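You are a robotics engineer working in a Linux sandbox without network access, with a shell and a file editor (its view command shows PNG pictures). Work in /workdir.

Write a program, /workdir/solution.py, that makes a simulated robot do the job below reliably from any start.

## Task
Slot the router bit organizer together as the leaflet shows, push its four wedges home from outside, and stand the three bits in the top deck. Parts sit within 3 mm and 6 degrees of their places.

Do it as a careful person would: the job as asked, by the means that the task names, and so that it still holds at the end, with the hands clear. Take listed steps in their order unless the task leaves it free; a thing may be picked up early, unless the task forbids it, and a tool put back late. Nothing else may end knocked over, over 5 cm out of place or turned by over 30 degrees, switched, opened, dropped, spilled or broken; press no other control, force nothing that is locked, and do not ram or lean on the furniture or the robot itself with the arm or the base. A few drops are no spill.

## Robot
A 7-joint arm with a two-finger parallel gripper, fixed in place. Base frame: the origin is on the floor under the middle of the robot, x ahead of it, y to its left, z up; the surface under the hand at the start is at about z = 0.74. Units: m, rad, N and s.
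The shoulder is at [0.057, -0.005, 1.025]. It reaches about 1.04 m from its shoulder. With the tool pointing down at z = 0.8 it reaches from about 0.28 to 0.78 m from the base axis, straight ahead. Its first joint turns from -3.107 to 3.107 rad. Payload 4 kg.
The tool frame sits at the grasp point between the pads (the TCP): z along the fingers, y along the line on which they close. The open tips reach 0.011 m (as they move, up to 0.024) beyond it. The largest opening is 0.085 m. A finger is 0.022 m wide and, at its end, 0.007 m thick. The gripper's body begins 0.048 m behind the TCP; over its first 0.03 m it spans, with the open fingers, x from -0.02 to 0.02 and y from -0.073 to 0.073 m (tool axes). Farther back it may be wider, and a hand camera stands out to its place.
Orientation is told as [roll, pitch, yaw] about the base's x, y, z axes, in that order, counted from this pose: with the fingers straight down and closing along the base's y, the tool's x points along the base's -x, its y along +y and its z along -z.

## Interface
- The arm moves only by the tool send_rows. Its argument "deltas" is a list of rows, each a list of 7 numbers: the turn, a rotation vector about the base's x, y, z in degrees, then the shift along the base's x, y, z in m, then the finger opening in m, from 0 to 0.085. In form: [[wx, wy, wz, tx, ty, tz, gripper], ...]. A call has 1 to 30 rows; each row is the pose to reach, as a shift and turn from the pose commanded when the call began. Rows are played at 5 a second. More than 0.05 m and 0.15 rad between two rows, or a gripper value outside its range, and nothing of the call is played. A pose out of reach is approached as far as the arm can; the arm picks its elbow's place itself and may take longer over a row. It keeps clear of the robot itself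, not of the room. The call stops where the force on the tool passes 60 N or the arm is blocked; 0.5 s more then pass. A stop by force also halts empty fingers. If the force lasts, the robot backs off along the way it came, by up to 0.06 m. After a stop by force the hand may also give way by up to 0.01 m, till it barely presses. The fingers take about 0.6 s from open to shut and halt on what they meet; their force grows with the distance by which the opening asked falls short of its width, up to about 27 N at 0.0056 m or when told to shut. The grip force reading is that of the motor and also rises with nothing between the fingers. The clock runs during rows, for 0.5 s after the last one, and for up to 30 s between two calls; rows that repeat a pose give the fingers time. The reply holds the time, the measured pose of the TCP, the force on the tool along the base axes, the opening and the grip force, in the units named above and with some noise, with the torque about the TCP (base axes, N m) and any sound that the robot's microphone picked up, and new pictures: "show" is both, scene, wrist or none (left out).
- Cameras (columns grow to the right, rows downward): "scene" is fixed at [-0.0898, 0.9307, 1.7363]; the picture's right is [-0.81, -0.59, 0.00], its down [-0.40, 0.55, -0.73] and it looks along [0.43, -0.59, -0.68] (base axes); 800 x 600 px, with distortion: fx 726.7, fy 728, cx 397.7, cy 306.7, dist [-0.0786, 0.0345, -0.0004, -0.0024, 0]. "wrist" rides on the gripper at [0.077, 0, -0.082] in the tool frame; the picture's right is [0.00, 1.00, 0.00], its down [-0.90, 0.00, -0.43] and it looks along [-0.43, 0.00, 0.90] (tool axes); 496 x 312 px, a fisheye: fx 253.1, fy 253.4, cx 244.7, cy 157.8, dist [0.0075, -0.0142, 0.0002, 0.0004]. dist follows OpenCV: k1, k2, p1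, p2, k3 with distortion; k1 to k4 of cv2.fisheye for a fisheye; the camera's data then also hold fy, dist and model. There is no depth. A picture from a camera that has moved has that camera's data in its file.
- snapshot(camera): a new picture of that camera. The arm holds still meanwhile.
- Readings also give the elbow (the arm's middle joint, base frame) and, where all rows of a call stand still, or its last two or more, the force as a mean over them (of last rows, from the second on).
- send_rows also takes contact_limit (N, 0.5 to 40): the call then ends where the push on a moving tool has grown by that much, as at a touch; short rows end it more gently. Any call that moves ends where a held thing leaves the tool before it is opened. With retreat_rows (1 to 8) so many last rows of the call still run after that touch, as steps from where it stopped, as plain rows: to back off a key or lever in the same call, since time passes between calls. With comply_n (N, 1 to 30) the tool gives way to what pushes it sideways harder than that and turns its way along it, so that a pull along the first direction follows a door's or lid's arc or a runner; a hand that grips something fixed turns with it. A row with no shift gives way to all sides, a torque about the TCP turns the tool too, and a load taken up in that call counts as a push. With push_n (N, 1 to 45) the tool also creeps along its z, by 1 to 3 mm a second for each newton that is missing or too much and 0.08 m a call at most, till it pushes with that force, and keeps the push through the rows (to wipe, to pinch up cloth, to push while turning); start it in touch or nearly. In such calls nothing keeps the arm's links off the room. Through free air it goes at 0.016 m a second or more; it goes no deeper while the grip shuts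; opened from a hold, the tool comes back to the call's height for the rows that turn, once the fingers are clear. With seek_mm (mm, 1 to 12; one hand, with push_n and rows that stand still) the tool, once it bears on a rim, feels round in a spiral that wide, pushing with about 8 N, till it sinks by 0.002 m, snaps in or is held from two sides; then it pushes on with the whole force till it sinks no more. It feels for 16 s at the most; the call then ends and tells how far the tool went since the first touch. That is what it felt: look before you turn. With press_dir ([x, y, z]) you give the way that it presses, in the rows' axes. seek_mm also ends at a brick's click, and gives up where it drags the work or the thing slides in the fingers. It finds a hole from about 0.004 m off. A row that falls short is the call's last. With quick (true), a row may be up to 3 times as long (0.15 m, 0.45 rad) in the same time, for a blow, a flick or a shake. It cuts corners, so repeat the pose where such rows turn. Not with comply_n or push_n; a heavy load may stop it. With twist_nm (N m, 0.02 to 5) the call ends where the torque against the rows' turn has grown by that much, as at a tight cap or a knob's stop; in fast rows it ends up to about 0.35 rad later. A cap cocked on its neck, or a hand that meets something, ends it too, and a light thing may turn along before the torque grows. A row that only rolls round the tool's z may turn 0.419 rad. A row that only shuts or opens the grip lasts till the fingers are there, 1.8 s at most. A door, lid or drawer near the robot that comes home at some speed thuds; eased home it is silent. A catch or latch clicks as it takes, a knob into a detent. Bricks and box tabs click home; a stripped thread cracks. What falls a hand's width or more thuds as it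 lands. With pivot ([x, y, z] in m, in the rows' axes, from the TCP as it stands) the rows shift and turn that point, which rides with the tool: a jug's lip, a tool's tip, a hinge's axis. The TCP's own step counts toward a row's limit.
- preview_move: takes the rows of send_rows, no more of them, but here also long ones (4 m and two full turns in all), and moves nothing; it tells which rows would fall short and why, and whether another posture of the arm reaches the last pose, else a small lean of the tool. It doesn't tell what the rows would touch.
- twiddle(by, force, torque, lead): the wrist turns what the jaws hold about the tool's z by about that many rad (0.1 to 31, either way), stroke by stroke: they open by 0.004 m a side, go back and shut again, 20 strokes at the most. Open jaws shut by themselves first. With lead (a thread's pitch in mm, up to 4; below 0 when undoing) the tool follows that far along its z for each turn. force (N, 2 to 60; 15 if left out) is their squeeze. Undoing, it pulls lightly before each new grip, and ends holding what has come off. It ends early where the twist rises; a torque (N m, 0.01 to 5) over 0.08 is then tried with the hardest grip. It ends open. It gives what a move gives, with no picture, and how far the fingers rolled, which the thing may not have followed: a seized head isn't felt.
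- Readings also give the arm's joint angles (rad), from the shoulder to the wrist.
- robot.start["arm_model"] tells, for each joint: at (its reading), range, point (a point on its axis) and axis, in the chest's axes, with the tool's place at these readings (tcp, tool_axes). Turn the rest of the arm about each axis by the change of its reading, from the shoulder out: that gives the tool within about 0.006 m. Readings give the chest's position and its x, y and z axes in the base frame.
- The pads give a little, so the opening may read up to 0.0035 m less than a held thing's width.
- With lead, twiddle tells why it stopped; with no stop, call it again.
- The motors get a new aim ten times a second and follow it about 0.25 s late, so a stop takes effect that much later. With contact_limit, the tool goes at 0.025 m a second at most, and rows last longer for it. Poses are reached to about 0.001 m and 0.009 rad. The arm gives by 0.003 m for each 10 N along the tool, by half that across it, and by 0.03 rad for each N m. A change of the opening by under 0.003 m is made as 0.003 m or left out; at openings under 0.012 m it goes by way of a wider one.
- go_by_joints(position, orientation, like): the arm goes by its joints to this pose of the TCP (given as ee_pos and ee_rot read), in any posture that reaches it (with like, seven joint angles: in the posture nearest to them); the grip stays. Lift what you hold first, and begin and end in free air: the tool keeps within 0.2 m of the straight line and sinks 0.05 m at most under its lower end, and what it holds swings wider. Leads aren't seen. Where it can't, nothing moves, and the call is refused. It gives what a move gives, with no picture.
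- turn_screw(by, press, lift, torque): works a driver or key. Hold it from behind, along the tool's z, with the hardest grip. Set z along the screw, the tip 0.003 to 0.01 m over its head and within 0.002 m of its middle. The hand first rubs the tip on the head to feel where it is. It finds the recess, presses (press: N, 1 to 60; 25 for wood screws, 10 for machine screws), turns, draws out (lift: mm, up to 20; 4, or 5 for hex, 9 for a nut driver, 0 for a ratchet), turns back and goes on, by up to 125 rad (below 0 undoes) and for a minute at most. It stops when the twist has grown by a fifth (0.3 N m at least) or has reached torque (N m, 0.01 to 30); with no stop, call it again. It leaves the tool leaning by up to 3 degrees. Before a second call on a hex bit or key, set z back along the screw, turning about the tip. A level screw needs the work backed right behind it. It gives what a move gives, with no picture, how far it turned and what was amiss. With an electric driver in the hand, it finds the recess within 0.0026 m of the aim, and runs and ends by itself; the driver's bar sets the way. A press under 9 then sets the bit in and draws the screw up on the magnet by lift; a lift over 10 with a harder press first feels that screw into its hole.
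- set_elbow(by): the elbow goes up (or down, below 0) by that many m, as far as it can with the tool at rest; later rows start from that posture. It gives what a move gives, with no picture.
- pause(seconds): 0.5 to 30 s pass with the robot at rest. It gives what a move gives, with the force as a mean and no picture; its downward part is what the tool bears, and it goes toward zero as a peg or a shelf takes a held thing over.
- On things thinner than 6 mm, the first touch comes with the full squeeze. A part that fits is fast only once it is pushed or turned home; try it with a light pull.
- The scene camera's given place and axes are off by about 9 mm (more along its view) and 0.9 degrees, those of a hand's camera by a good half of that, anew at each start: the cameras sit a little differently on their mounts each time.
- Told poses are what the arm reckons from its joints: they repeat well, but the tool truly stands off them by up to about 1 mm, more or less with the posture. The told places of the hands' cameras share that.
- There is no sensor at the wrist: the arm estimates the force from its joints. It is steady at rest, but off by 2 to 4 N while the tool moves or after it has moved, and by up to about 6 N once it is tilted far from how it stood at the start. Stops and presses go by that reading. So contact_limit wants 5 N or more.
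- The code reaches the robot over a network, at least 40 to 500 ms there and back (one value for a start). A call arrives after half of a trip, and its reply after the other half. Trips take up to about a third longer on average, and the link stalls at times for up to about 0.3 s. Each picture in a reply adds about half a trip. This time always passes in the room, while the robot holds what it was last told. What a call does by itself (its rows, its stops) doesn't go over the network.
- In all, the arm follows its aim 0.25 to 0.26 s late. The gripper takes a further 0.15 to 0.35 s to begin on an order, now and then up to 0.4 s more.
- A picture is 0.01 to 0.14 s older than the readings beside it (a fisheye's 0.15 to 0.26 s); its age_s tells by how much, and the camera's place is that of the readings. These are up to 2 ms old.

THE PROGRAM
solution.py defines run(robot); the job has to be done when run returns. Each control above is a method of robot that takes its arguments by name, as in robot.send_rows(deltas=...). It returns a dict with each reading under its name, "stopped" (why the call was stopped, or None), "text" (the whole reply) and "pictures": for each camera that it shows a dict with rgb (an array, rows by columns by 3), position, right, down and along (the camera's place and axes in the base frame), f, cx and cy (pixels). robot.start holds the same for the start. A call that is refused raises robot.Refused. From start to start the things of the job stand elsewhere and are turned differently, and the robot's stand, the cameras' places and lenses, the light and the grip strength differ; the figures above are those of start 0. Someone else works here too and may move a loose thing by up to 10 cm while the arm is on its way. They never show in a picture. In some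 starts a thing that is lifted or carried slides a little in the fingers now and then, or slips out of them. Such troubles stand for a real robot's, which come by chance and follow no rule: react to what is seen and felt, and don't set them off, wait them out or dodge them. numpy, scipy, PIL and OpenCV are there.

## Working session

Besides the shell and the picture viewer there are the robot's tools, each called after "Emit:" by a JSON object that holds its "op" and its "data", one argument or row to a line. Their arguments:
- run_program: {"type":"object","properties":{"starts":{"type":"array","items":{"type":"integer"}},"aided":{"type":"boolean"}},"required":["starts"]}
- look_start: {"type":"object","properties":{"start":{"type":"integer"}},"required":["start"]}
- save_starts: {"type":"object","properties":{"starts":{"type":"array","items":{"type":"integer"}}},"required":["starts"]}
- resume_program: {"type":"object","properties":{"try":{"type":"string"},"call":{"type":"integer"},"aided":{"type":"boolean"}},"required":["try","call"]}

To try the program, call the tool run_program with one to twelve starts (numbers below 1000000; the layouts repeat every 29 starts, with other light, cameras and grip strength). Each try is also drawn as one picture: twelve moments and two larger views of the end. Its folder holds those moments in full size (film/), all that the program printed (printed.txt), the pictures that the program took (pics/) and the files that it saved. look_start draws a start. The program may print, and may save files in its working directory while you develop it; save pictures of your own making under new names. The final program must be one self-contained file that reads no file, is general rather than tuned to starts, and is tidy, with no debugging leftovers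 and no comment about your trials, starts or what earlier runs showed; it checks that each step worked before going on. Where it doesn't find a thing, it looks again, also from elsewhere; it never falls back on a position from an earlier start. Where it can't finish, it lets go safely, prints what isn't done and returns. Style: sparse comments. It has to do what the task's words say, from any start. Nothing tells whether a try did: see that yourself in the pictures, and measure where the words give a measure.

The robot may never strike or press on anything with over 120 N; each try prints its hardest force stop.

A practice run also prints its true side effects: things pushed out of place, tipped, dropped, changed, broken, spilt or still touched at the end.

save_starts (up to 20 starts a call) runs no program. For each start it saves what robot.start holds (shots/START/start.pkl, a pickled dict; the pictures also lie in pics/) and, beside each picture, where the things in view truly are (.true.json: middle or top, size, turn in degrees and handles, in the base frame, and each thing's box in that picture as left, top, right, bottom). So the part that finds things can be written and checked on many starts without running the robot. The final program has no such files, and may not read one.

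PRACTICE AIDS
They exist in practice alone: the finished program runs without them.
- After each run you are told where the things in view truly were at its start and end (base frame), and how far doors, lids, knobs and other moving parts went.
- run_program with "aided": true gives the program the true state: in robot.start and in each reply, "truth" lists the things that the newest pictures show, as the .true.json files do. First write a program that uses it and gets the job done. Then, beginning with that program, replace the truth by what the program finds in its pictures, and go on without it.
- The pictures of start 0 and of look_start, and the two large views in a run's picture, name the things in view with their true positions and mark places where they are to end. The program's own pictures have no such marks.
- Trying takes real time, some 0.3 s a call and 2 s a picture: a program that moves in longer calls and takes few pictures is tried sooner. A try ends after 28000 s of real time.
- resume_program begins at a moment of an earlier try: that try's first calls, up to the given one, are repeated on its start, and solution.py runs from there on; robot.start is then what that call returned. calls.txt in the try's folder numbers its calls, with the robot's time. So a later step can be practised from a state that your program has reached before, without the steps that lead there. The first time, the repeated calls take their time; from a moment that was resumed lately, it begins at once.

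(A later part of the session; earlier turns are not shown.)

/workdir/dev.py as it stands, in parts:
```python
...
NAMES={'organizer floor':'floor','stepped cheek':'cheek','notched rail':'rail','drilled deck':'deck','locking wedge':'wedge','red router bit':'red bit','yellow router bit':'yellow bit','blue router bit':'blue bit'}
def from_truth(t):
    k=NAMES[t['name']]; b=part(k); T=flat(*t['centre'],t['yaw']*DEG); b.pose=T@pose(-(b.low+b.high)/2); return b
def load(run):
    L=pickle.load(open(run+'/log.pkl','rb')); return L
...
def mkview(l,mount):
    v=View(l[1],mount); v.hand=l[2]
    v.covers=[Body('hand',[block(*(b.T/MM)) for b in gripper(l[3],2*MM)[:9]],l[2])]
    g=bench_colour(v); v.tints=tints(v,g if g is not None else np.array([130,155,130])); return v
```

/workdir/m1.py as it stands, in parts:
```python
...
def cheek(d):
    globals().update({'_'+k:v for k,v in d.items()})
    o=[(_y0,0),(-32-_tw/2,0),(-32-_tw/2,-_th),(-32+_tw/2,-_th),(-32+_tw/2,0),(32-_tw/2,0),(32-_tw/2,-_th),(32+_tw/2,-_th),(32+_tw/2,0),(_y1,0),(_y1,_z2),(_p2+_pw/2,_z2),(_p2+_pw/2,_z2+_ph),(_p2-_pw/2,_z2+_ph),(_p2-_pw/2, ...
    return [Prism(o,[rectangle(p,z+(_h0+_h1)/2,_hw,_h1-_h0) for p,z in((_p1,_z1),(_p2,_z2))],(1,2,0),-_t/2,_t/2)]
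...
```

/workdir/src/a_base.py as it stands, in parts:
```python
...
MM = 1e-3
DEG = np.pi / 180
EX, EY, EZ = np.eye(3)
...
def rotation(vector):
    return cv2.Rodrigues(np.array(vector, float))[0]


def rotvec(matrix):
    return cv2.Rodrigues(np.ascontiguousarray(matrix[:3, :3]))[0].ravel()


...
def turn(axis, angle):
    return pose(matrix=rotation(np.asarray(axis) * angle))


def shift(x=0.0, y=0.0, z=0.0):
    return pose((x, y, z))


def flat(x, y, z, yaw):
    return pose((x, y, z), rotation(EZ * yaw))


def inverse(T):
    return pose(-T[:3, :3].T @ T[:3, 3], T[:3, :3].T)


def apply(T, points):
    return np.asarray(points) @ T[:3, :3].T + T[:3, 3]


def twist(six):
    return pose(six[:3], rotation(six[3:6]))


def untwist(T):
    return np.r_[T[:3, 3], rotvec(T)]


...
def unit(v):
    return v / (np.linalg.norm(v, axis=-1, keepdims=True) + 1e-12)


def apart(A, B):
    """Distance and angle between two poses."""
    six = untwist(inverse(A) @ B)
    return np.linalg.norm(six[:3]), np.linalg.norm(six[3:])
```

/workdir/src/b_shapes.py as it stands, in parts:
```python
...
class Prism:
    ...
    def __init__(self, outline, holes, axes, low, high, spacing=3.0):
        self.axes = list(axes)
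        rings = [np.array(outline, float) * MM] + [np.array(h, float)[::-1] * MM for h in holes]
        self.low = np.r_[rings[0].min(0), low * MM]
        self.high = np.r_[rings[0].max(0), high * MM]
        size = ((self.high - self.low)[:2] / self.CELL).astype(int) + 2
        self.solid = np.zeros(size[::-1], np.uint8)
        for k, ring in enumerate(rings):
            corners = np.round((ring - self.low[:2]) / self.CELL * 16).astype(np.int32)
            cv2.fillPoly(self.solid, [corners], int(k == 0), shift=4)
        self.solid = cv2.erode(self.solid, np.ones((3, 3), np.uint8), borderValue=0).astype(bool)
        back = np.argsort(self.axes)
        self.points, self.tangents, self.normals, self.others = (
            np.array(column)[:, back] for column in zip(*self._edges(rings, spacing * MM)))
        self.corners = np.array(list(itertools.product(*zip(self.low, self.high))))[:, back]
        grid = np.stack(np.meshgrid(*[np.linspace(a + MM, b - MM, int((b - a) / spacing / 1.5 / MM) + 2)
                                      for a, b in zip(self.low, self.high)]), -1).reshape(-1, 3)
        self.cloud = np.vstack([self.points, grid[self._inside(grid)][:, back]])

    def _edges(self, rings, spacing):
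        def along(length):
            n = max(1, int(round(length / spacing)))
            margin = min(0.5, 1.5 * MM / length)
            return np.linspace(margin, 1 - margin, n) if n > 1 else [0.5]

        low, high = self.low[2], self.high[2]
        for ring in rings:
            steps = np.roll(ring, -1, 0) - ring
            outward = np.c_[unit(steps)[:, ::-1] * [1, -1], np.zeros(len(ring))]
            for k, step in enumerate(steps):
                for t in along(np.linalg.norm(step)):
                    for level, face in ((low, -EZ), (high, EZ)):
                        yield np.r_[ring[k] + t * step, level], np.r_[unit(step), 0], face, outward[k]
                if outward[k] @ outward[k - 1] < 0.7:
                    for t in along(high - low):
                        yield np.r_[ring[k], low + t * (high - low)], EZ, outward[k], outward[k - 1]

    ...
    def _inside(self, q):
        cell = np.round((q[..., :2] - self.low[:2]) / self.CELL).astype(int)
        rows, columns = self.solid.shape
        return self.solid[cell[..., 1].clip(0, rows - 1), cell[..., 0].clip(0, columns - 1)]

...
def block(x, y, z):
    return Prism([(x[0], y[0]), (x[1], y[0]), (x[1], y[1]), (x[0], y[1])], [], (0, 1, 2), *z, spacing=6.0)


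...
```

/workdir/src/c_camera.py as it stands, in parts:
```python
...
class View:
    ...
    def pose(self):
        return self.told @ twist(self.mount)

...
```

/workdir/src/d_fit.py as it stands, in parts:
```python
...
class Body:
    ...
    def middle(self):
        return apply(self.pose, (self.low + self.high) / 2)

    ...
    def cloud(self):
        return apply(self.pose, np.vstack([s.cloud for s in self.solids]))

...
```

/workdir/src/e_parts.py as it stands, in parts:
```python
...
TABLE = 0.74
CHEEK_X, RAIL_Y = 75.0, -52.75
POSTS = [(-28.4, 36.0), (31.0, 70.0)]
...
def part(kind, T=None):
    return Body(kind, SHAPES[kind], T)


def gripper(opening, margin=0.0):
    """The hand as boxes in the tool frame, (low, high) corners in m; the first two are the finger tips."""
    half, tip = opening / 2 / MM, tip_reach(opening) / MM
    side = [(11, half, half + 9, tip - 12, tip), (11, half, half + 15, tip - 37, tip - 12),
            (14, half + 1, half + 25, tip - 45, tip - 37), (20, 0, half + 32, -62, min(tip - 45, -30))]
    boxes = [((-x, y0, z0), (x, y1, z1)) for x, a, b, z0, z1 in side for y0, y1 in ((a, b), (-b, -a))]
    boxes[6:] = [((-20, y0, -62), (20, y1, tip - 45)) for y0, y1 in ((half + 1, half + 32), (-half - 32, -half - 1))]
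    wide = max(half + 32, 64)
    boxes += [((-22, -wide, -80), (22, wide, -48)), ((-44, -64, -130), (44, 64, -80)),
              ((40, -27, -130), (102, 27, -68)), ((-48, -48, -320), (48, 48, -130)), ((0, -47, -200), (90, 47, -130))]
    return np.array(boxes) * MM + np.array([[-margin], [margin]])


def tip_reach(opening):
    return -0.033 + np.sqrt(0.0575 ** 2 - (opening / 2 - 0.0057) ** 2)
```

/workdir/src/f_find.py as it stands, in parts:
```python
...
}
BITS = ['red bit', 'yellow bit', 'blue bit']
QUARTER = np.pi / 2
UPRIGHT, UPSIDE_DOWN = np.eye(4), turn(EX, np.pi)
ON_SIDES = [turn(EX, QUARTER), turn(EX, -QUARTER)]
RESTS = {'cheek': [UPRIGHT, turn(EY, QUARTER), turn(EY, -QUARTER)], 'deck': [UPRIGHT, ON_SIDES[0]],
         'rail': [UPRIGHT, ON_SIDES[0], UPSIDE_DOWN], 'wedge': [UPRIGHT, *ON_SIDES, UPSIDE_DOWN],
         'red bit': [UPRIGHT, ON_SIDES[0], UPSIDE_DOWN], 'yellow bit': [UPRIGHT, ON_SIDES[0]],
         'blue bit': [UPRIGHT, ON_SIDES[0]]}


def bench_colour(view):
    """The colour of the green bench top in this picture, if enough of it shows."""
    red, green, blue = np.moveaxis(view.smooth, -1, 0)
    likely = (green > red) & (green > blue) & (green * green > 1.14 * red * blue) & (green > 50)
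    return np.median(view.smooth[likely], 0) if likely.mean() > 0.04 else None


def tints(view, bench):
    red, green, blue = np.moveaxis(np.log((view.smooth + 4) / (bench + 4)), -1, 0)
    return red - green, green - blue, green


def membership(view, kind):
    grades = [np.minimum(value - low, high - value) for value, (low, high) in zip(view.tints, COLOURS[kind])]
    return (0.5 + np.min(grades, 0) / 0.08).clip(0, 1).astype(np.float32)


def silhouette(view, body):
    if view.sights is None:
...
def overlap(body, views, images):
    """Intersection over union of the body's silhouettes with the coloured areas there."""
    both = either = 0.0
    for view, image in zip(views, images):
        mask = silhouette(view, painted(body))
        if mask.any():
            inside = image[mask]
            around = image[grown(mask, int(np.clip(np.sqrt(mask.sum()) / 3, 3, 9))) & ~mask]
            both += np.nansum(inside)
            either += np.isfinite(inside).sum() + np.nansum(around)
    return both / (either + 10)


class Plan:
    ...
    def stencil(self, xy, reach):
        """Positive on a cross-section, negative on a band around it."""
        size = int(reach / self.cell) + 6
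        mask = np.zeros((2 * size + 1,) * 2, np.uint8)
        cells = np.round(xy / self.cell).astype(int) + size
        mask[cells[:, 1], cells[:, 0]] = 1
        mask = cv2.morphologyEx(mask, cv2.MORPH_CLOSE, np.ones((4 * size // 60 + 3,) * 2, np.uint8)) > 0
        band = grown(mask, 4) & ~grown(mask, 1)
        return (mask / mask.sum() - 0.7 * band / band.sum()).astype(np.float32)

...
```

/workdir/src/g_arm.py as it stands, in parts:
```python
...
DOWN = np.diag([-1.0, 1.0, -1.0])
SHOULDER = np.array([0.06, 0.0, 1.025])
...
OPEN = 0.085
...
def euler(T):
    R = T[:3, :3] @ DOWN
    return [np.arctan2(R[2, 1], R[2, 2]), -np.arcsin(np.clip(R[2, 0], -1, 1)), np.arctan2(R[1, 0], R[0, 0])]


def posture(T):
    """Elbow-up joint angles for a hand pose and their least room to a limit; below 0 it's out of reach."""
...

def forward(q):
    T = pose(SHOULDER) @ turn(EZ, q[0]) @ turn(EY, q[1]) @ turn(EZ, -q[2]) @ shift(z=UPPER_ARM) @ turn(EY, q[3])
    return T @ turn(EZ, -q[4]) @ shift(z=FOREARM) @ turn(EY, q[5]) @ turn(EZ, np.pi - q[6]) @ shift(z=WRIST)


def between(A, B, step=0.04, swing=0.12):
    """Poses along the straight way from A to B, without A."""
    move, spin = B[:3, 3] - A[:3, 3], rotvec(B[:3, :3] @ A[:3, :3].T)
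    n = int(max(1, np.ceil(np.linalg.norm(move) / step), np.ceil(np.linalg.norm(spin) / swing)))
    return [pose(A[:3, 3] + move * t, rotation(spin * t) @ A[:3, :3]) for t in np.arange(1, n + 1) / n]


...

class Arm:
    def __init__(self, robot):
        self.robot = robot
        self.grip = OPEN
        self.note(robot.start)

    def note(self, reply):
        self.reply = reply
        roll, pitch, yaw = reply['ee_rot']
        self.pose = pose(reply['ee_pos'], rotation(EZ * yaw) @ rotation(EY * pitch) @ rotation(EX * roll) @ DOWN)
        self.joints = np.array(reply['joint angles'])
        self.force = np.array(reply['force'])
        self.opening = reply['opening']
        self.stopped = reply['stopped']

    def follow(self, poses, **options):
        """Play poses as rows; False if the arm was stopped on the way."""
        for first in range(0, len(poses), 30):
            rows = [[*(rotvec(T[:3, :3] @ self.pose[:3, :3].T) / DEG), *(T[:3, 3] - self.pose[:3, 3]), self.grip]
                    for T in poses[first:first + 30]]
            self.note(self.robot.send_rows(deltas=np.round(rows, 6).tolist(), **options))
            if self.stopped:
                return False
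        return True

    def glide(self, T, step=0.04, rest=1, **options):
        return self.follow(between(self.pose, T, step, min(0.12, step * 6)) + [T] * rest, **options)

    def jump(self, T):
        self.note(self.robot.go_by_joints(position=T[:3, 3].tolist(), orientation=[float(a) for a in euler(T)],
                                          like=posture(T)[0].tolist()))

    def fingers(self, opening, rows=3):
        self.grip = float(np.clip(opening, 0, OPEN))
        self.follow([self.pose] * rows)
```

```bash
cd /workdir && python - <<'EOF'
s=open('src/b_shapes.py').read()
a=s.index("        grid = np.stack(np.meshgrid(*[np.linspace"); b=s.index("    def _edges")
s=s[:a]+'''        u, v, w = (np.linspace(a, b, int((b - a) / spacing / 1.4 / MM) + 2) for a, b in zip(self.low, self.high))
        faces = np.stack(np.meshgrid(u, v, w[[0, -1]]), -1).reshape(-1, 3)
        rim = np.vstack(rings + [p[:2] for p in self.points[:, self.axes] if p[2] == self.low[2]])
        self.cloud = np.vstack([faces[self._inside(faces)], *(np.c_[rim, np.full(len(rim), z)] for z in w)])[:, back]

'''+s[b:]
open('src/b_shapes.py','w').write(s)
s=open('src/f_find.py').read()
s=s.replace("mask = cv2.morphologyEx(mask, cv2.MORPH_CLOSE, np.ones((4 * size // 60 + 3,) * 2, np.uint8)) > 0","mask = ndimage.binary_fill_holes(cv2.morphologyEx(mask, cv2.MORPH_CLOSE, np.ones((5, 5), np.uint8)))")
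s=s.replace("return both / (either + 10)","return (both + 3) / (either + 10)")
s=s.replace("BITS = ['red bit', 'yellow bit', 'blue bit']\n","")
open('src/f_find.py','w').write(s)

s=open('src/e_parts.py').read()
a=s.index("def gripper(")
s=s[:a]+'''BITS = ['red bit', 'yellow bit', 'blue bit']
HALF_TURNS = [np.eye(4), turn(EZ, np.pi)]
SYMMETRIES = {'rail': HALF_TURNS, 'deck': HALF_TURNS + [T @ shift(z=12 * MM) @ turn(EX, np.pi) for T in HALF_TURNS],
              **{bit: [turn(EZ, a * DEG) for a in range(0, 360, 15)] for bit in BITS}}


class Slot:
    """A part's place on the floor plate, the way it goes in and the places it bears on."""

    def __init__(self, name, kind, position, travel, parents=(), yaw=0.0, way=-EZ, seat=0.0):
        self.name, self.kind, self.parents = name, kind, parents
        self.place = flat(*np.array(position) * MM, yaw)
        self.way, self.travel, self.seat = np.array(way, float), travel * MM, seat * MM
        self.body = None


def leaflet_steps():
    """The slots in the leaflet's order; those of one step may go in any order."""
    cheeks = [Slot(f'{side} cheek', 'cheek', (x, 0, 0), 11) for side, x in (('left', -CHEEK_X), ('right', CHEEK_X))]
    rail = Slot('rail', 'rail', (0, RAIL_Y, 0.5), 36, cheeks)
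    decks = [Slot(f'{level} deck', 'deck', (0, y, z), 30, cheeks) for level, (y, z) in zip(('lower', 'top'), POSTS)]
    wedges = [[Slot(f'{level} wedge of the {cheek.name}', 'wedge', (side * (CHEEK_X + 1.7), y, z + 12), 26.3, [cheek],
                    yaw=(side < 0) * np.pi, way=-side * EX) for cheek, side in zip(cheeks, (-1, 1))]
              for level, (y, z) in zip(('lower', 'top'), POSTS)]
    bits = [Slot(kind, kind, (x, POSTS[1][0], POSTS[1][1] + 12 - 26), 26, decks[1:], seat=26)
            for kind, x in zip(BITS, (-42, 0, 42))]
    return [cheeks, [rail], decks[:1], decks[1:], *wedges, bits]
'''
open('src/e_parts.py','w').write(s)
s=open('src/g_arm.py').read()
a=s.index("def forward(q)"); b=s.index("def between")
s=s[:a]+'''def tip_reach(opening):
    return -0.033 + np.sqrt(0.0575 ** 2 - (opening / 2 - 0.0057) ** 2)


def gripper(opening):
    """The hand and wrist as boxes in the tool frame, each as its low and high corner."""
    half, tip = opening / 2 / MM, tip_reach(opening) / MM
    finger = [(11, half, half + 8, tip - 14, tip), (11, half, half + 15, tip - 37, tip - 14),
              (14, half + 1, half + 25, tip - 45, tip - 37), (20, half + 1, half + 32, -62, tip - 45)]
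    wide = max(half + 32, 64)
    boxes = [((-x, y0, z0), (x, y1, z1)) for x, a, b, z0, z1 in finger for y0, y1 in ((a, b), (-b, -a))]
    boxes += [((-22, -wide, -80), (22, wide, -48)), ((-44, -64, -130), (44, 64, -80)),
              ((40, -27, -130), (102, 27, -68)), ((-48, -48, -330), (48, 48, -130)), ((0, -47, -200), (90, 47, -130))]
    return np.array(boxes) * MM


'''+s[b:]
a=s.index("class Arm:")
s=s[:a]+'''class Arm:
    """`aim` is the pose last commanded, which rows count from; `pose` is the measured one."""

    def __init__(self, robot):
        self.robot = robot
        self.grip = OPEN
        self.note(robot.start)
        self.aim = self.pose

    def note(self, reply):
        roll, pitch, yaw = reply['ee_rot']
        self.pose = pose(reply['ee_pos'], rotation(EZ * yaw) @ rotation(EY * pitch) @ rotation(EX * roll) @ DOWN)
        self.joints = np.array(reply['joint angles'])
        self.force = np.array(reply['force'])
        self.opening = reply['opening']
        self.stopped = reply['stopped']

    def follow(self, poses, grips=None, **options):
        """Play poses as rows; False if the arm was stopped or fell short."""
        grips = np.full(len(poses), self.grip) if grips is None else grips
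        for first in range(0, len(poses), 30):
            rows = [[*(rotvec(T[:3, :3] @ self.aim[:3, :3].T) / DEG), *(T[:3, 3] - self.aim[:3, 3]), grip]
                    for T, grip in zip(poses[first:first + 30], grips[first:])]
            self.note(self.robot.send_rows(deltas=np.round(rows, 6).tolist(), **options))
            self.aim, self.grip = poses[first + len(rows) - 1], rows[-1][6]
            distance, angle = apart(self.aim, self.pose)
            if self.stopped or distance > 6 * MM or angle > 2.5 * DEG:
                self.aim = self.pose
                return False
            if not options:
                self.aim = self.aim @ twist(0.3 * untwist(inverse(self.aim) @ self.pose))
        return True

    def glide(self, T, step=0.02, **options):
        return self.follow(between(self.aim, T, step, min(0.12, step * 6)) + [T], **options)

    def nudge(self, move, step=0.02, **options):
        return self.glide(pose(move) @ self.aim, step, **options)

    def jump(self, T):
        """Go by the joints into the elbow-up posture."""
        try:
            self.note(self.robot.go_by_joints(position=T[:3, 3].tolist(), orientation=[float(a) for a in euler(T)],
                                              like=posture(T)[0].tolist()))
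        except self.robot.Refused:
            return False
        self.aim = self.pose
        return not self.stopped

    def fingers(self, opening):
        self.follow([self.aim] * 2, [float(np.clip(opening, 0, OPEN))] * 2)
'''
open('src/g_arm.py','w').write(s)
s=open('dev.py').read()
s=s.replace("[block(*(b.T/MM)) for b in gripper(l[3],2*MM)[:9]]","[block(*(b.T/MM+[-2,2])) for b in gripper(l[3])[:9]]")
open('dev.py','w').write(s)
EOF
cat > src/h_plan.py <<'EOF'


# ---------------------------------------------------------------- planning grasps and ways

def either_way(centres, axis, width, cost, depth=8):
    return [(centre, axis * sign, width, depth, cost) for centre in centres for sign in (1, -1)]


# Pad centre, closing axis, width, how far the tips may pass the centre (mm), and a cost.
GRIPS = {
    'cheek': either_way([(0, 8, 58)], EX, 12, 0, 12) + either_way([(0, -22, 26), (0, 40, 56)], EX, 12, 2, 12)
    + either_way([(0, 31, 82)], EY, 26, 2),
    'rail': [((-28, 0, 22), EY, 12, 12, 0), ((28, 0, 22), -EY, 12, 12, 0)]
    + either_way([(x, 0, 22) for x in (-48, 0, 48)], EY, 12, 1.2, 12)
    + either_way([(x, 0, 20) for x in (-90, 90)], EY, 12, 5, 12)
    + either_way([(x, 0, 8) for x in (-90.75, 90.75)], EX, 18.5, 5) + either_way([(0, 0, 17.5)], EZ, 35, 3),
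    'deck': either_way([(0, 0, 6)], EY, 46, 0) + either_way([(x, 0, 6) for x in (-21, 21)], EY, 46, 0.6)
    + either_way([(x, 0, 6) for x in (-50, 50)], EY, 46, 3) + either_way([(21, 0, 6)], EZ, 12, 3)
    + either_way([(x, 0, 6) for x in (-92.75, 92.75)], EX, 22.5, 6),
    'wedge': either_way([(17.5, 0, 10)], EY, 12, 0) + either_way([(x, 0, 10) for x in (13, 21)], EY, 12, 0.8)
    + either_way([(0, 0, 3.5)], EX, 44, 2) + either_way([(13, 0, 10)], EZ, 20, 2),
    **{bit: [((0, 0, 34), rotation(EZ * a * DEG) @ EX, width, 8, 0) for a in range(0, 360, 15)]
       for bit, width in zip(BITS, (25, 19, 16))},
}
CORNERS = np.array(list(itertools.product((0, 1), repeat=3)))
BACK = 0.05


def backed(T, distance):
    return T @ shift(z=-distance)


def box_gap(points, boxes):
    if not len(points):
        return np.inf
    outside = np.maximum(np.maximum(boxes[:, :1] - points, points - boxes[:, 1:]), 0)
    return np.sqrt((outside ** 2).sum(-1).min())


class Room:
    """The bench and the bodies on it, as obstacles."""
    FAR = 0.03

    def __init__(self, bodies):
        self.points = np.vstack([body.cloud for body in bodies])

    def gap(self, T, boxes):
        """Clearance, up to FAR, of boxes in the frame T."""
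        corners = apply(T, boxes[:, CORNERS, [0, 1, 2]].reshape(-1, 3))
        near = ((self.points > corners.min(0) - self.FAR) & (self.points < corners.max(0) + self.FAR)).all(1)
        return min(box_gap(apply(inverse(T), self.points[near]), boxes), corners[:, 2].min() - TABLE, self.FAR)

    def hand_gap(self, poses, opening):
        boxes = gripper(opening)
        return min(self.gap(T, boxes) for T in poses)


class Goal:
    """Where a part is to end, and the straight way by which it gets there."""

    def __init__(self, T, way=-EZ, travel=0.0, seat=None, slot=None):
        self.pose, self.way, self.travel, self.seat, self.slot = T, way, travel, seat, slot

    def before(self, distance):
        return pose(-self.way * (self.travel + distance)) @ self.pose


class Grasp:
    """`seat` is the hand's pose in the part's frame."""

    def __init__(self, seat, width, cost):
        self.seat, self.width, self.cost = seat, width, cost
        self.opening = self.release = self.goal = None


def sink(body, R, centre, x, z, seat=None):
    """How far the tips may pass the centre along z and stay over what the part, turned by R, rests on."""
    up = R[2]
    ground = (apply(inverse(body.pose), body.cloud) @ up).min() if seat is None else seat
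    return (centre @ up - ground - 2.5 * MM - 11 * MM * abs(x @ up)) / -(z @ up)


def lean_cost(z):
    return (np.arccos(np.clip(-z[2], -1, 1)) / (25 * DEG)) ** 2


def candidates(body, goals):
    """Grasps that come from above both where the body is and at a goal, cheapest first."""
    found = []
    R = body.pose[:3, :3]
    own = apply(inverse(body.pose), body.cloud)
    grounds = [(own @ g.pose[2, :3]).min() if g.seat is None else g.seat for g in goals]
    for centre, y, width, depth, cost in GRIPS[body.kind]:
        if abs(R[2] @ y) > 0.3:
            continue
        centre, width = np.array(centre) * MM, width * MM
        down = unit(-R[2] + y * (R[2] @ y))
        square = min((s * e for e in np.eye(3) for s in (1, -1) if abs(e @ y) < 1e-6), key=lambda e: -e @ down)
        for lean in np.arange(-60, 61, 7.5):
            z = rotation(y * lean * DEG) @ square
            x = np.cross(y, z)

            def room(up, ground):
                return (centre @ up - ground - 2.5 * MM - 11 * MM * abs(x @ up)) / max(-z @ up, 0.1)

            here = min(depth * MM, room(R[2], (own @ R[2]).min()))
            for goal, ground in zip(goals, grounds):
                up = goal.pose[2, :3]
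                if max(z @ up, z @ R[2]) < -0.45 and abs(y @ up) < 0.3:
                    for less in (0, 3 * MM):
                        reach = min(here, room(up, ground)) - less
                        seat = pose(centre + z * (reach - tip_reach(width)), np.c_[x, y, z])
                        price = cost + lean_cost(R @ z) + lean_cost([0, 0, z @ up]) + 60 * (depth * MM - reach) + 200 * less
                        if reach > -7 * MM:
                            found.append((price, seat, width, goal))
    return sorted(found, key=lambda entry: entry[0])


def reach_cost(poses):
    margin = min(posture(T)[1] for T in poses)
    return np.inf if margin < 0.05 else 12 * max(0, 0.45 - margin) ** 2


def opening_cost(room, poses, width, plays):
    """The best opening for fingers that come or go along the poses, with its cost."""
    best = np.inf, None
    for play in plays:
        opening = min(width + 2 * play, OPEN)
        gap = room.hand_gap(poses, opening)
        if gap > 0.8 * MM:
            best = min(best, (3 * MM / gap - 1 if gap < 3 * MM else 0) + 0.1 * (plays[0] - play) / MM, best[0]), opening
        if gap > 2.2 * MM:
            break
    return best


def plan_grasp(body, goals, bodies):
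    """The cheapest grasp that can take the body and bring it to one of the goals, or None."""
    here, there = Room(bodies), Room([other for other in bodies if other is not body])
    best, taking = None, {}
    for price, seat, width, goal in candidates(body, goals):
        if best and price >= best.cost:
            break
        key = seat.round(5).tobytes()
        start, end = body.pose @ seat, goal.pose @ seat
        if key not in taking:
            way_in = [backed(start, d) for d in (0, 0.012, 0.025, BACK)]
            cost = reach_cost([start, way_in[-1], shift(z=0.03) @ start])
            extra, opening = opening_cost(here, way_in, width, (9 * MM, 6 * MM, 4 * MM, 2.2 * MM)) if cost < np.inf else (0, 0)
            taking[key] = cost + extra, opening
        price += taking[key][0]
        if price >= (best.cost if best else np.inf):
            continue
        way_out = [backed(end, d) for d in (0, 0.015, 0.03, BACK)]
        way_in = [goal.before(d) @ seat for d in (0, 0.02)]
        price += reach_cost([end, way_out[-1], way_in[-1], shift(z=0.02) @ way_in[-1]])
        price += 0.04 * abs(posture(start)[0][6] - posture(end)[0][6])
        if price >= (best.cost if best else np.inf):
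            continue
        extra, release = opening_cost(there, way_out + way_in, width, (6 * MM, 4 * MM, 2.2 * MM))
        if price + extra < (best.cost if best else np.inf):
            best = Grasp(seat, width, price + extra)
            best.opening, best.release, best.goal = taking[key][1], release, goal
    return best


def slot_goals(slot, frame):
    return [Goal(frame @ slot.place @ S, frame[:3, :3] @ slot.way, slot.travel, slot.seat if S[2, 2] > 0 else None, slot)
            for S in SYMMETRIES.get(slot.kind, [np.eye(4)])]
EOF
python - <<'EOF'
s=open('/workdir/src/h_plan.py').read()
a=s.index("def sink("); b=s.index("def lean_cost")
s=s[:a]+s[b:]
a=s.index("    best = np.inf, None"); b=s.index("def plan_grasp")
s=s[:a]+'''    best = np.inf, 0
    for play in plays:
        opening = min(width + 2 * play, OPEN)
        gap = room.hand_gap(poses, opening)
        if gap > 0.8 * MM:
            best = min(best, (max(2.4 * MM / gap - 1, 0) + 0.1 * (plays[0] - play) / MM, opening))
        if gap > 2.0 * MM:
            break
    return best


'''+s[b:]
open('/workdir/src/h_plan.py','w').write(s)
EOF
cat > p6.py <<'EOF'
from dev import *
def layout(s):
    th=json.load(open(glob.glob(f'shots/{s}/pics/*scene*.true.json')[0]))['things']
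    B=[from_truth(t) for t in th if t['name'] in NAMES]
    for b,t in zip(B,[t for t in th if t['name'] in NAMES]):
        if t['tilt']>170: b.pose=b.pose@pose((b.low+b.high)/2)@turn(EX,np.pi)@pose(-(b.low+b.high)/2)
        elif t['tilt']>60: b.pose=b.pose@pose((b.low+b.high)/2)@turn(EY,t['tilt']*DEG)@pose(-(b.low+b.high)/2)
    lf=[t for t in th if t['name']=='leaflet']
    O=[part('leaflet',flat(*lf[0]['centre'][:2],.74,lf[0]['yaw']*DEG))] if lf else []
    C=[b for b in B if b.kind=='cheek']
    if len(C)==2: O.append(part('rack',pose(np.r_[(C[0].pose[:2,3]+C[1].pose[:2,3])/2,.74],C[0].pose[:3,:3])))
    return B,O
if __name__=='__main__':
  for s in map(int,sys.argv[1:]):
    for flip in (0,1):
        B,O=layout(s); F=[b for b in B if b.kind=='floor'][0]; t0=time.time()
        if ((F.pose[:2,1]@F.pose[:2,3])<0)!=flip: F.pose=F.pose@turn(EZ,np.pi)
        loose=[b for b in B if b is not F]; out=[]
        for step in leaflet_steps():
            step=list(step)
            while step:
                P=[(g.cost,i,b,g) for i,b in enumerate(loose) for g in [plan_grasp(b,[g for sl in step if sl.kind==b.kind for g in slot_goals(sl,F.pose)],B+O)] if g]
                if not P:
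                    sl=step.pop(0); c=[b for b in loose if b.kind==sl.kind]
                    out.append(sl.kind[0].upper()+('!r%.2f'%np.linalg.norm(c[0].middle[:2]-SHOULDER[:2]) if c else '?'))
                    if c: loose.remove(c[0]); c[0].pose=F.pose@sl.place
                    continue
                c,_,b,g=min(P); step.remove(g.goal.slot); loose.remove(b); b.pose=g.goal.pose
                out.append(b.kind[0]+'%.1f'%c)
        print(s,flip,' '.join(out),'%.0fs'%(time.time()-t0),flush=True)
EOF
timeout 500 python p6.py 0 1
```

```text
0 0 c0.1 c0.1 r0.4 d0.3 d0.4 w0.1 w0.2 w0.1 w0.3 r0.3 b0.4 y1.1 8s
0 1 c0.0 c0.1 r0.5 d0.3 d0.4 w0.1 w0.2 w0.1 w0.2 r0.3 b0.4 y1.1 7s
1 0 c0.0 c0.0 r0.6 d0.3 d0.5 w0.1 w0.2 w1.1 w3.7 b0.2 y0.2 r0.2 44s
1 1 c0.1 c0.1 r0.6 d0.3 d0.5 w0.1 w0.1 w0.2 w3.1 y0.2 r0.2 b0.2 27s
```

```bash
cd /workdir && python - <<'EOF'
s=open('/workdir/src/h_plan.py').read()
a=s.index("def plan_grasp"); b=s.index("def slot_goals")
s=s[:a]+'''def plan_grasp(body, goals, bodies):
    """The cheapest grasp that can take the body and bring it to one of the goals, or None."""
    here, there = Room(bodies), Room([other for other in bodies if other is not body])
    best, limit, known = None, 14.0, {}

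    def judge(room, T, width, plays, passed):
        key = room is here, (T + 0.123).round(4).tobytes()
        if key not in known:
            poses = [backed(T, d) for d in (0, 0.012, 0.027, BACK)] + passed
            cost = reach_cost([T, *poses[3:], shift(z=0.025) @ poses[-1]])
            extra, opening = opening_cost(room, poses, width, np.array(plays) * MM) if cost < limit else (0, 0)
            known[key] = cost + extra, opening, posture(T)[0][6]
        return known[key]

    for price, seat, width, goal in candidates(body, goals):
        if price >= limit:
            break
        start = body.pose @ seat
        taking, opening, roll = judge(here, start, width, (9, 6, 4, 2.2), [start])
        if price + taking < limit:
            passed = [goal.before(d) @ seat for d in (0, 0.015)]
            leaving, release, end_roll = judge(there, goal.pose @ seat, width, (6, 4, 2.2), passed)
            price += taking + leaving + 0.04 * abs(roll - end_roll)
            if price < limit:
                best, limit = Grasp(seat, width, opening, release, goal, price), price
    return best


'''+s[b:]
s=s.replace('''    def __init__(self, seat, width, cost):
        self.seat, self.width, self.cost = seat, width, cost
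        self.opening = self.release = self.goal = None
''','''    def __init__(self, seat, width, opening, release, goal, cost):
        self.seat, self.width, self.opening, self.release = seat, width, opening, release
        self.goal, self.cost = goal, cost
''')
s=s.replace('''def box_gap(points, boxes):
    if not len(points):
        return np.inf
    outside = np.maximum(np.maximum(boxes[:, :1] - points, points - boxes[:, 1:]), 0)
    return np.sqrt((outside ** 2).sum(-1).min())
''','''def box_gap(points, boxes, far):
    gap = far
    for low, high in boxes:
        near = points[(points[:, 2] > low[2] - gap) & (points[:, 2] < high[2] + gap)]
        if len(near):
            gap = min(gap, np.sqrt((np.maximum(np.maximum(low - near, near - high), 0) ** 2).sum(1).min()))
    return gap
''')
a=s.index("    FAR = 0.03"); b=s.index("class Goal")
s=s[:a]+'''
    def __init__(self, bodies):
        self.clouds = [body.cloud for body in bodies]
        self.bounds = np.array([(cloud.min(0), cloud.max(0)) for cloud in self.clouds])

    def gap(self, T, boxes, far):
        """Clearance, up to far, of boxes in the frame T."""
        corners = apply(T, boxes[:, CORNERS, [0, 1, 2]])
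        low, high = corners.min(1)[:, None] - far, corners.max(1)[:, None] + far
        near = ((low < self.bounds[:, 1]) & (high > self.bounds[:, 0])).all(-1)
        gap = min(far, corners[..., 2].min() - TABLE)
        for k in np.nonzero(near.any(0))[0]:
            if gap > 0:
                gap = box_gap(apply(inverse(T), self.clouds[k]), boxes[near[:, k]], gap)
        return gap

    def hand_gap(self, poses, opening, gap=3 * MM):
        boxes = gripper(opening)
        for T in poses:
            gap = self.gap(T, boxes, gap) if gap > 0 else gap
        return gap


'''+s[b:]
open('/workdir/src/h_plan.py','w').write(s)
EOF
(OMP_NUM_THREADS=1 timeout 550 python p6.py $(seq 0 14) > o1.txt &  OMP_NUM_THREADS=1 timeout 550 python p6.py $(seq 15 28) > o2.txt; wait); cat o1.txt o2.txt
```

```text
0 0 c0.1 c0.1 r0.4 d0.3 d0.4 w0.1 w0.2 w0.1 w0.2 r0.3 b0.4 y1.1 5s
0 1 c0.0 c0.1 r0.5 d0.3 d0.4 w0.1 w0.2 w0.1 w0.2 r0.3 b0.4 y1.1 5s
1 0 c0.0 c0.0 r0.6 d0.3 d0.5 w0.1 w0.2 w1.1 w3.7 b0.2 y0.2 r0.2 7s
1 1 c0.1 c0.1 r0.6 d0.3 d0.5 w0.1 w0.1 w0.2 w3.1 y0.2 r0.2 b0.2 6s
2 0 c0.0 c0.0 r0.1 d0.3 d0.6 w0.1 w0.2 w0.9 w1.4 y0.2 r0.2 b0.4 5s
2 1 c0.1 c0.1 r0.0 d0.3 d0.6 w0.1 w0.2 w0.9 w1.4 y0.2 r0.2 b0.4 5s
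3 0 c0.0 c0.0 r0.1 d0.4 d0.9 w0.1 w0.8 w0.1 w2.2 b0.2 y0.2 r0.3 5s
3 1 c0.1 c0.1 r0.1 d0.5 d0.9 w0.1 w0.8 w0.1 w2.2 y0.2 b0.2 r0.3 5s
4 0 c0.0 c0.1 r1.9 d0.3 d0.6 w0.1 w0.2 w0.2 w1.3 r0.2 b0.3 y0.4 5s
4 1 c0.1 c0.2 r1.9 d0.3 d0.6 w0.1 w0.2 w0.2 w1.3 r0.2 b0.3 y0.4 5s
5 0 c0.0 c0.0 r0.1 d0.9 d1.5 w0.1 w0.1 w0.1 w1.0 y0.2 r0.2 b0.2 5s
5 1 c0.1 c0.1 r0.0 d0.9 d1.5 w0.1 w0.1 w0.1 w1.0 r0.2 b0.2 y0.2 5s
6 0 c0.0 c0.0 r0.3 d0.3 d0.9 w0.1 w0.2 w0.2 w1.5 y0.2 b0.2 r1.3 5s
6 1 c0.1 c0.1 r0.2 d0.3 d0.9 w0.1 w0.2 w0.2 w1.5 b0.2 y0.2 r1.3 5s
7 0 c0.1 c0.1 r0.2 d0.3 d0.3 w0.1 w0.2 w0.2 W!r0.77 b0.2 y0.2 r0.2 4s
7 1 c0.0 c0.1 r0.2 d0.3 d0.3 w0.1 w0.2 w0.2 W!r0.77 r0.2 b0.2 y0.2 4s
8 0 c0.1 c0.1 r0.0 d0.3 d1.0 w0.1 w0.2 w0.2 w0.2 y0.2 b0.2 r1.1 4s
8 1 c0.0 c0.1 r0.0 d0.3 d1.0 w0.2 w0.2 w0.2 w0.6 y0.2 b0.2 r1.0 5s
9 0 c0.0 c0.0 r0.8 d0.3 d0.4 w0.2 w0.2 w0.4 w0.9 b0.2 y0.2 r0.2 5s
9 1 c0.1 c0.1 r0.8 d0.3 d0.4 w0.2 w0.2 w0.4 w0.9 y0.2 r0.2 b0.2 5s
10 0 c0.2 c0.3 r4.7 d0.3 d0.3 w0.2 w0.2 w0.4 w2.1 y0.2 r0.2 b0.4 6s
10 1 c0.2 c0.3 r4.1 d0.3 d0.3 w0.1 w1.1 w0.4 w2.2 r0.2 y0.2 b0.4 6s
11 0 c0.0 c0.0 r0.1 d0.4 d0.4 w0.2 w1.8 w2.0 w2.9 b0.2 r0.2 y0.2 6s
11 1 c0.1 c0.1 r0.0 d0.4 d0.4 w0.2 w1.8 w2.0 w2.9 r0.2 b0.2 y0.2 6s
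12 0 c0.1 c0.1 r0.0 d0.3 d0.3 w0.1 w0.4 w0.8 w1.5 b0.2 r0.2 y0.2 6s
12 1 c0.0 c0.1 r0.0 d0.3 d0.3 w0.1 w0.4 w0.8 w1.7 y0.2 b0.2 r0.2 5s
13 0 c0.1 c0.1 r0.3 d0.3 d1.5 w0.2 w0.5 w0.2 w1.2 y0.2 b0.2 r0.2 5s
13 1 c0.0 c0.0 r0.3 d0.3 d1.5 w0.2 w0.4 w0.2 w1.2 b0.2 y0.2 r0.2 5s
14 0 c0.0 c0.0 r0.0 d0.3 d0.3 w0.1 w0.2 w1.7 w1.8 b0.2 y0.2 r1.1 6s
14 1 c0.1 c0.1 r0.0 d0.3 d0.3 w0.1 w0.2 w1.7 w1.8 y0.2 b0.2 r1.1 6s
15 0 c0.0 c0.0 r0.0 d0.3 d0.4 w0.1 w0.8 w0.8 w0.9 y0.2 r1.0 b9.5 3s
15 1 c0.1 c0.2 r0.0 d0.3 d0.4 w0.1 w0.8 w0.8 w1.2 y0.2 r1.0 b10.0 4s
16 0 c0.0 c0.1 r0.3 d0.5 d0.4 w0.1 w0.6 w0.1 w1.2 b0.2 r0.2 y1.1 6s
16 1 c0.1 c0.3 r0.0 d0.3 d0.5 w0.1 w0.2 w0.2 w1.4 b0.2 r0.3 y1.1 5s
17 0 c0.0 c0.2 r0.8 d0.3 d0.3 w0.1 w0.2 W!r0.69 W!r0.82 b0.2 r0.4 y2.5 7s
17 1 c0.1 c0.3 r0.8 d0.3 d0.3 w0.1 w0.1 w0.2 W!r0.82 b0.2 r0.4 y2.5 5s
18 0 c0.0 c0.1 r0.7 d0.6 d0.3 w0.2 w0.4 w0.2 w0.5 y0.4 r0.4 b0.5 5s
18 1 c0.1 c0.3 r0.1 d0.3 d0.5 w0.1 w0.2 w0.2 w0.6 y0.4 r0.5 b0.5 5s
19 0 c0.1 c0.1 r0.4 d0.3 d0.6 w0.2 w0.4 w0.2 w0.2 r0.2 b0.2 y0.2 5s
19 1 c0.0 c0.0 r0.4 d0.3 d0.6 w0.2 w0.3 w0.2 w0.3 y0.2 b0.2 r0.2 5s
20 0 c0.0 c0.0 r1.9 d0.3 d0.6 w0.2 w0.8 w1.5 w1.7 b0.2 y0.2 r2.0 6s
20 1 c0.1 c0.1 r1.9 d0.3 d0.6 w0.2 w0.8 w1.5 w1.7 b0.2 y0.2 r2.0 6s
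21 0 c0.1 c0.1 r0.0 d0.3 d0.5 w0.1 w0.2 w0.2 w1.3 y0.2 b0.2 r1.1 5s
21 1 c0.0 c0.1 r0.0 d0.3 d0.5 w0.1 w0.1 w0.2 w1.3 y0.2 b0.2 r1.1 5s
22 0 c0.0 c0.0 r0.0 d0.3 d0.3 w0.1 w0.2 w0.1 w0.9 b0.2 y1.0 r1.1 4s
22 1 c0.1 c0.1 r0.0 d0.3 d0.3 w0.1 w0.2 w0.1 w0.9 b0.2 y1.1 r1.1 4s
23 0 c0.0 c0.0 r0.8 d0.3 d0.5 w0.1 w0.5 w0.2 w0.2 r0.2 b0.4 y1.1 4s
23 1 c0.1 c0.1 r0.8 d0.3 d0.5 w0.1 w0.1 w0.2 w0.4 r0.2 b0.4 y1.1 5s
24 0 c0.0 c0.1 r0.8 d0.3 d0.7 w0.1 w0.2 w0.2 w0.5 b0.4 r0.6 y1.2 6s
24 1 c0.1 c0.2 r0.8 d0.3 d0.7 w0.1 w0.2 w0.2 w0.5 b0.4 r0.6 y1.2 5s
25 0 c0.1 c0.1 r0.6 d0.3 d0.4 w0.1 w0.3 w0.1 w1.4 b0.2 y0.2 R!r0.72 4s
25 1 c0.0 c0.1 r0.6 d0.3 d0.4 w0.1 w1.1 w0.1 w1.4 y0.2 b0.2 R!r0.72 4s
26 0 c0.1 c0.3 r0.0 d0.3 d0.3 w0.1 w0.2 w1.4 w3.4 b0.2 y0.2 r0.2 6s
26 1 c0.2 c0.4 r0.0 d0.3 d0.3 w0.1 w1.0 w1.2 w3.4 b0.2 y0.2 r0.2 6s
27 0 c0.0 c0.0 r0.2 d0.3 d0.9 w0.1 w0.1 w0.3 w1.5 r0.2 y0.2 b0.4 6s
27 1 c0.1 c0.1 r0.2 d0.3 d0.9 w0.1 w0.1 w0.8 w1.5 y0.2 r0.2 b0.4 6s
28 0 c0.0 c0.0 r0.6 d0.4 d0.3 w0.1 w0.2 w0.2 w1.6 b0.2 y0.2 r0.4 5s
28 1 c0.1 c0.1 r0.0 d0.3 d0.3 w0.1 w0.2 w0.2 w1.6 b0.2 y0.2 r0.5 5s
```

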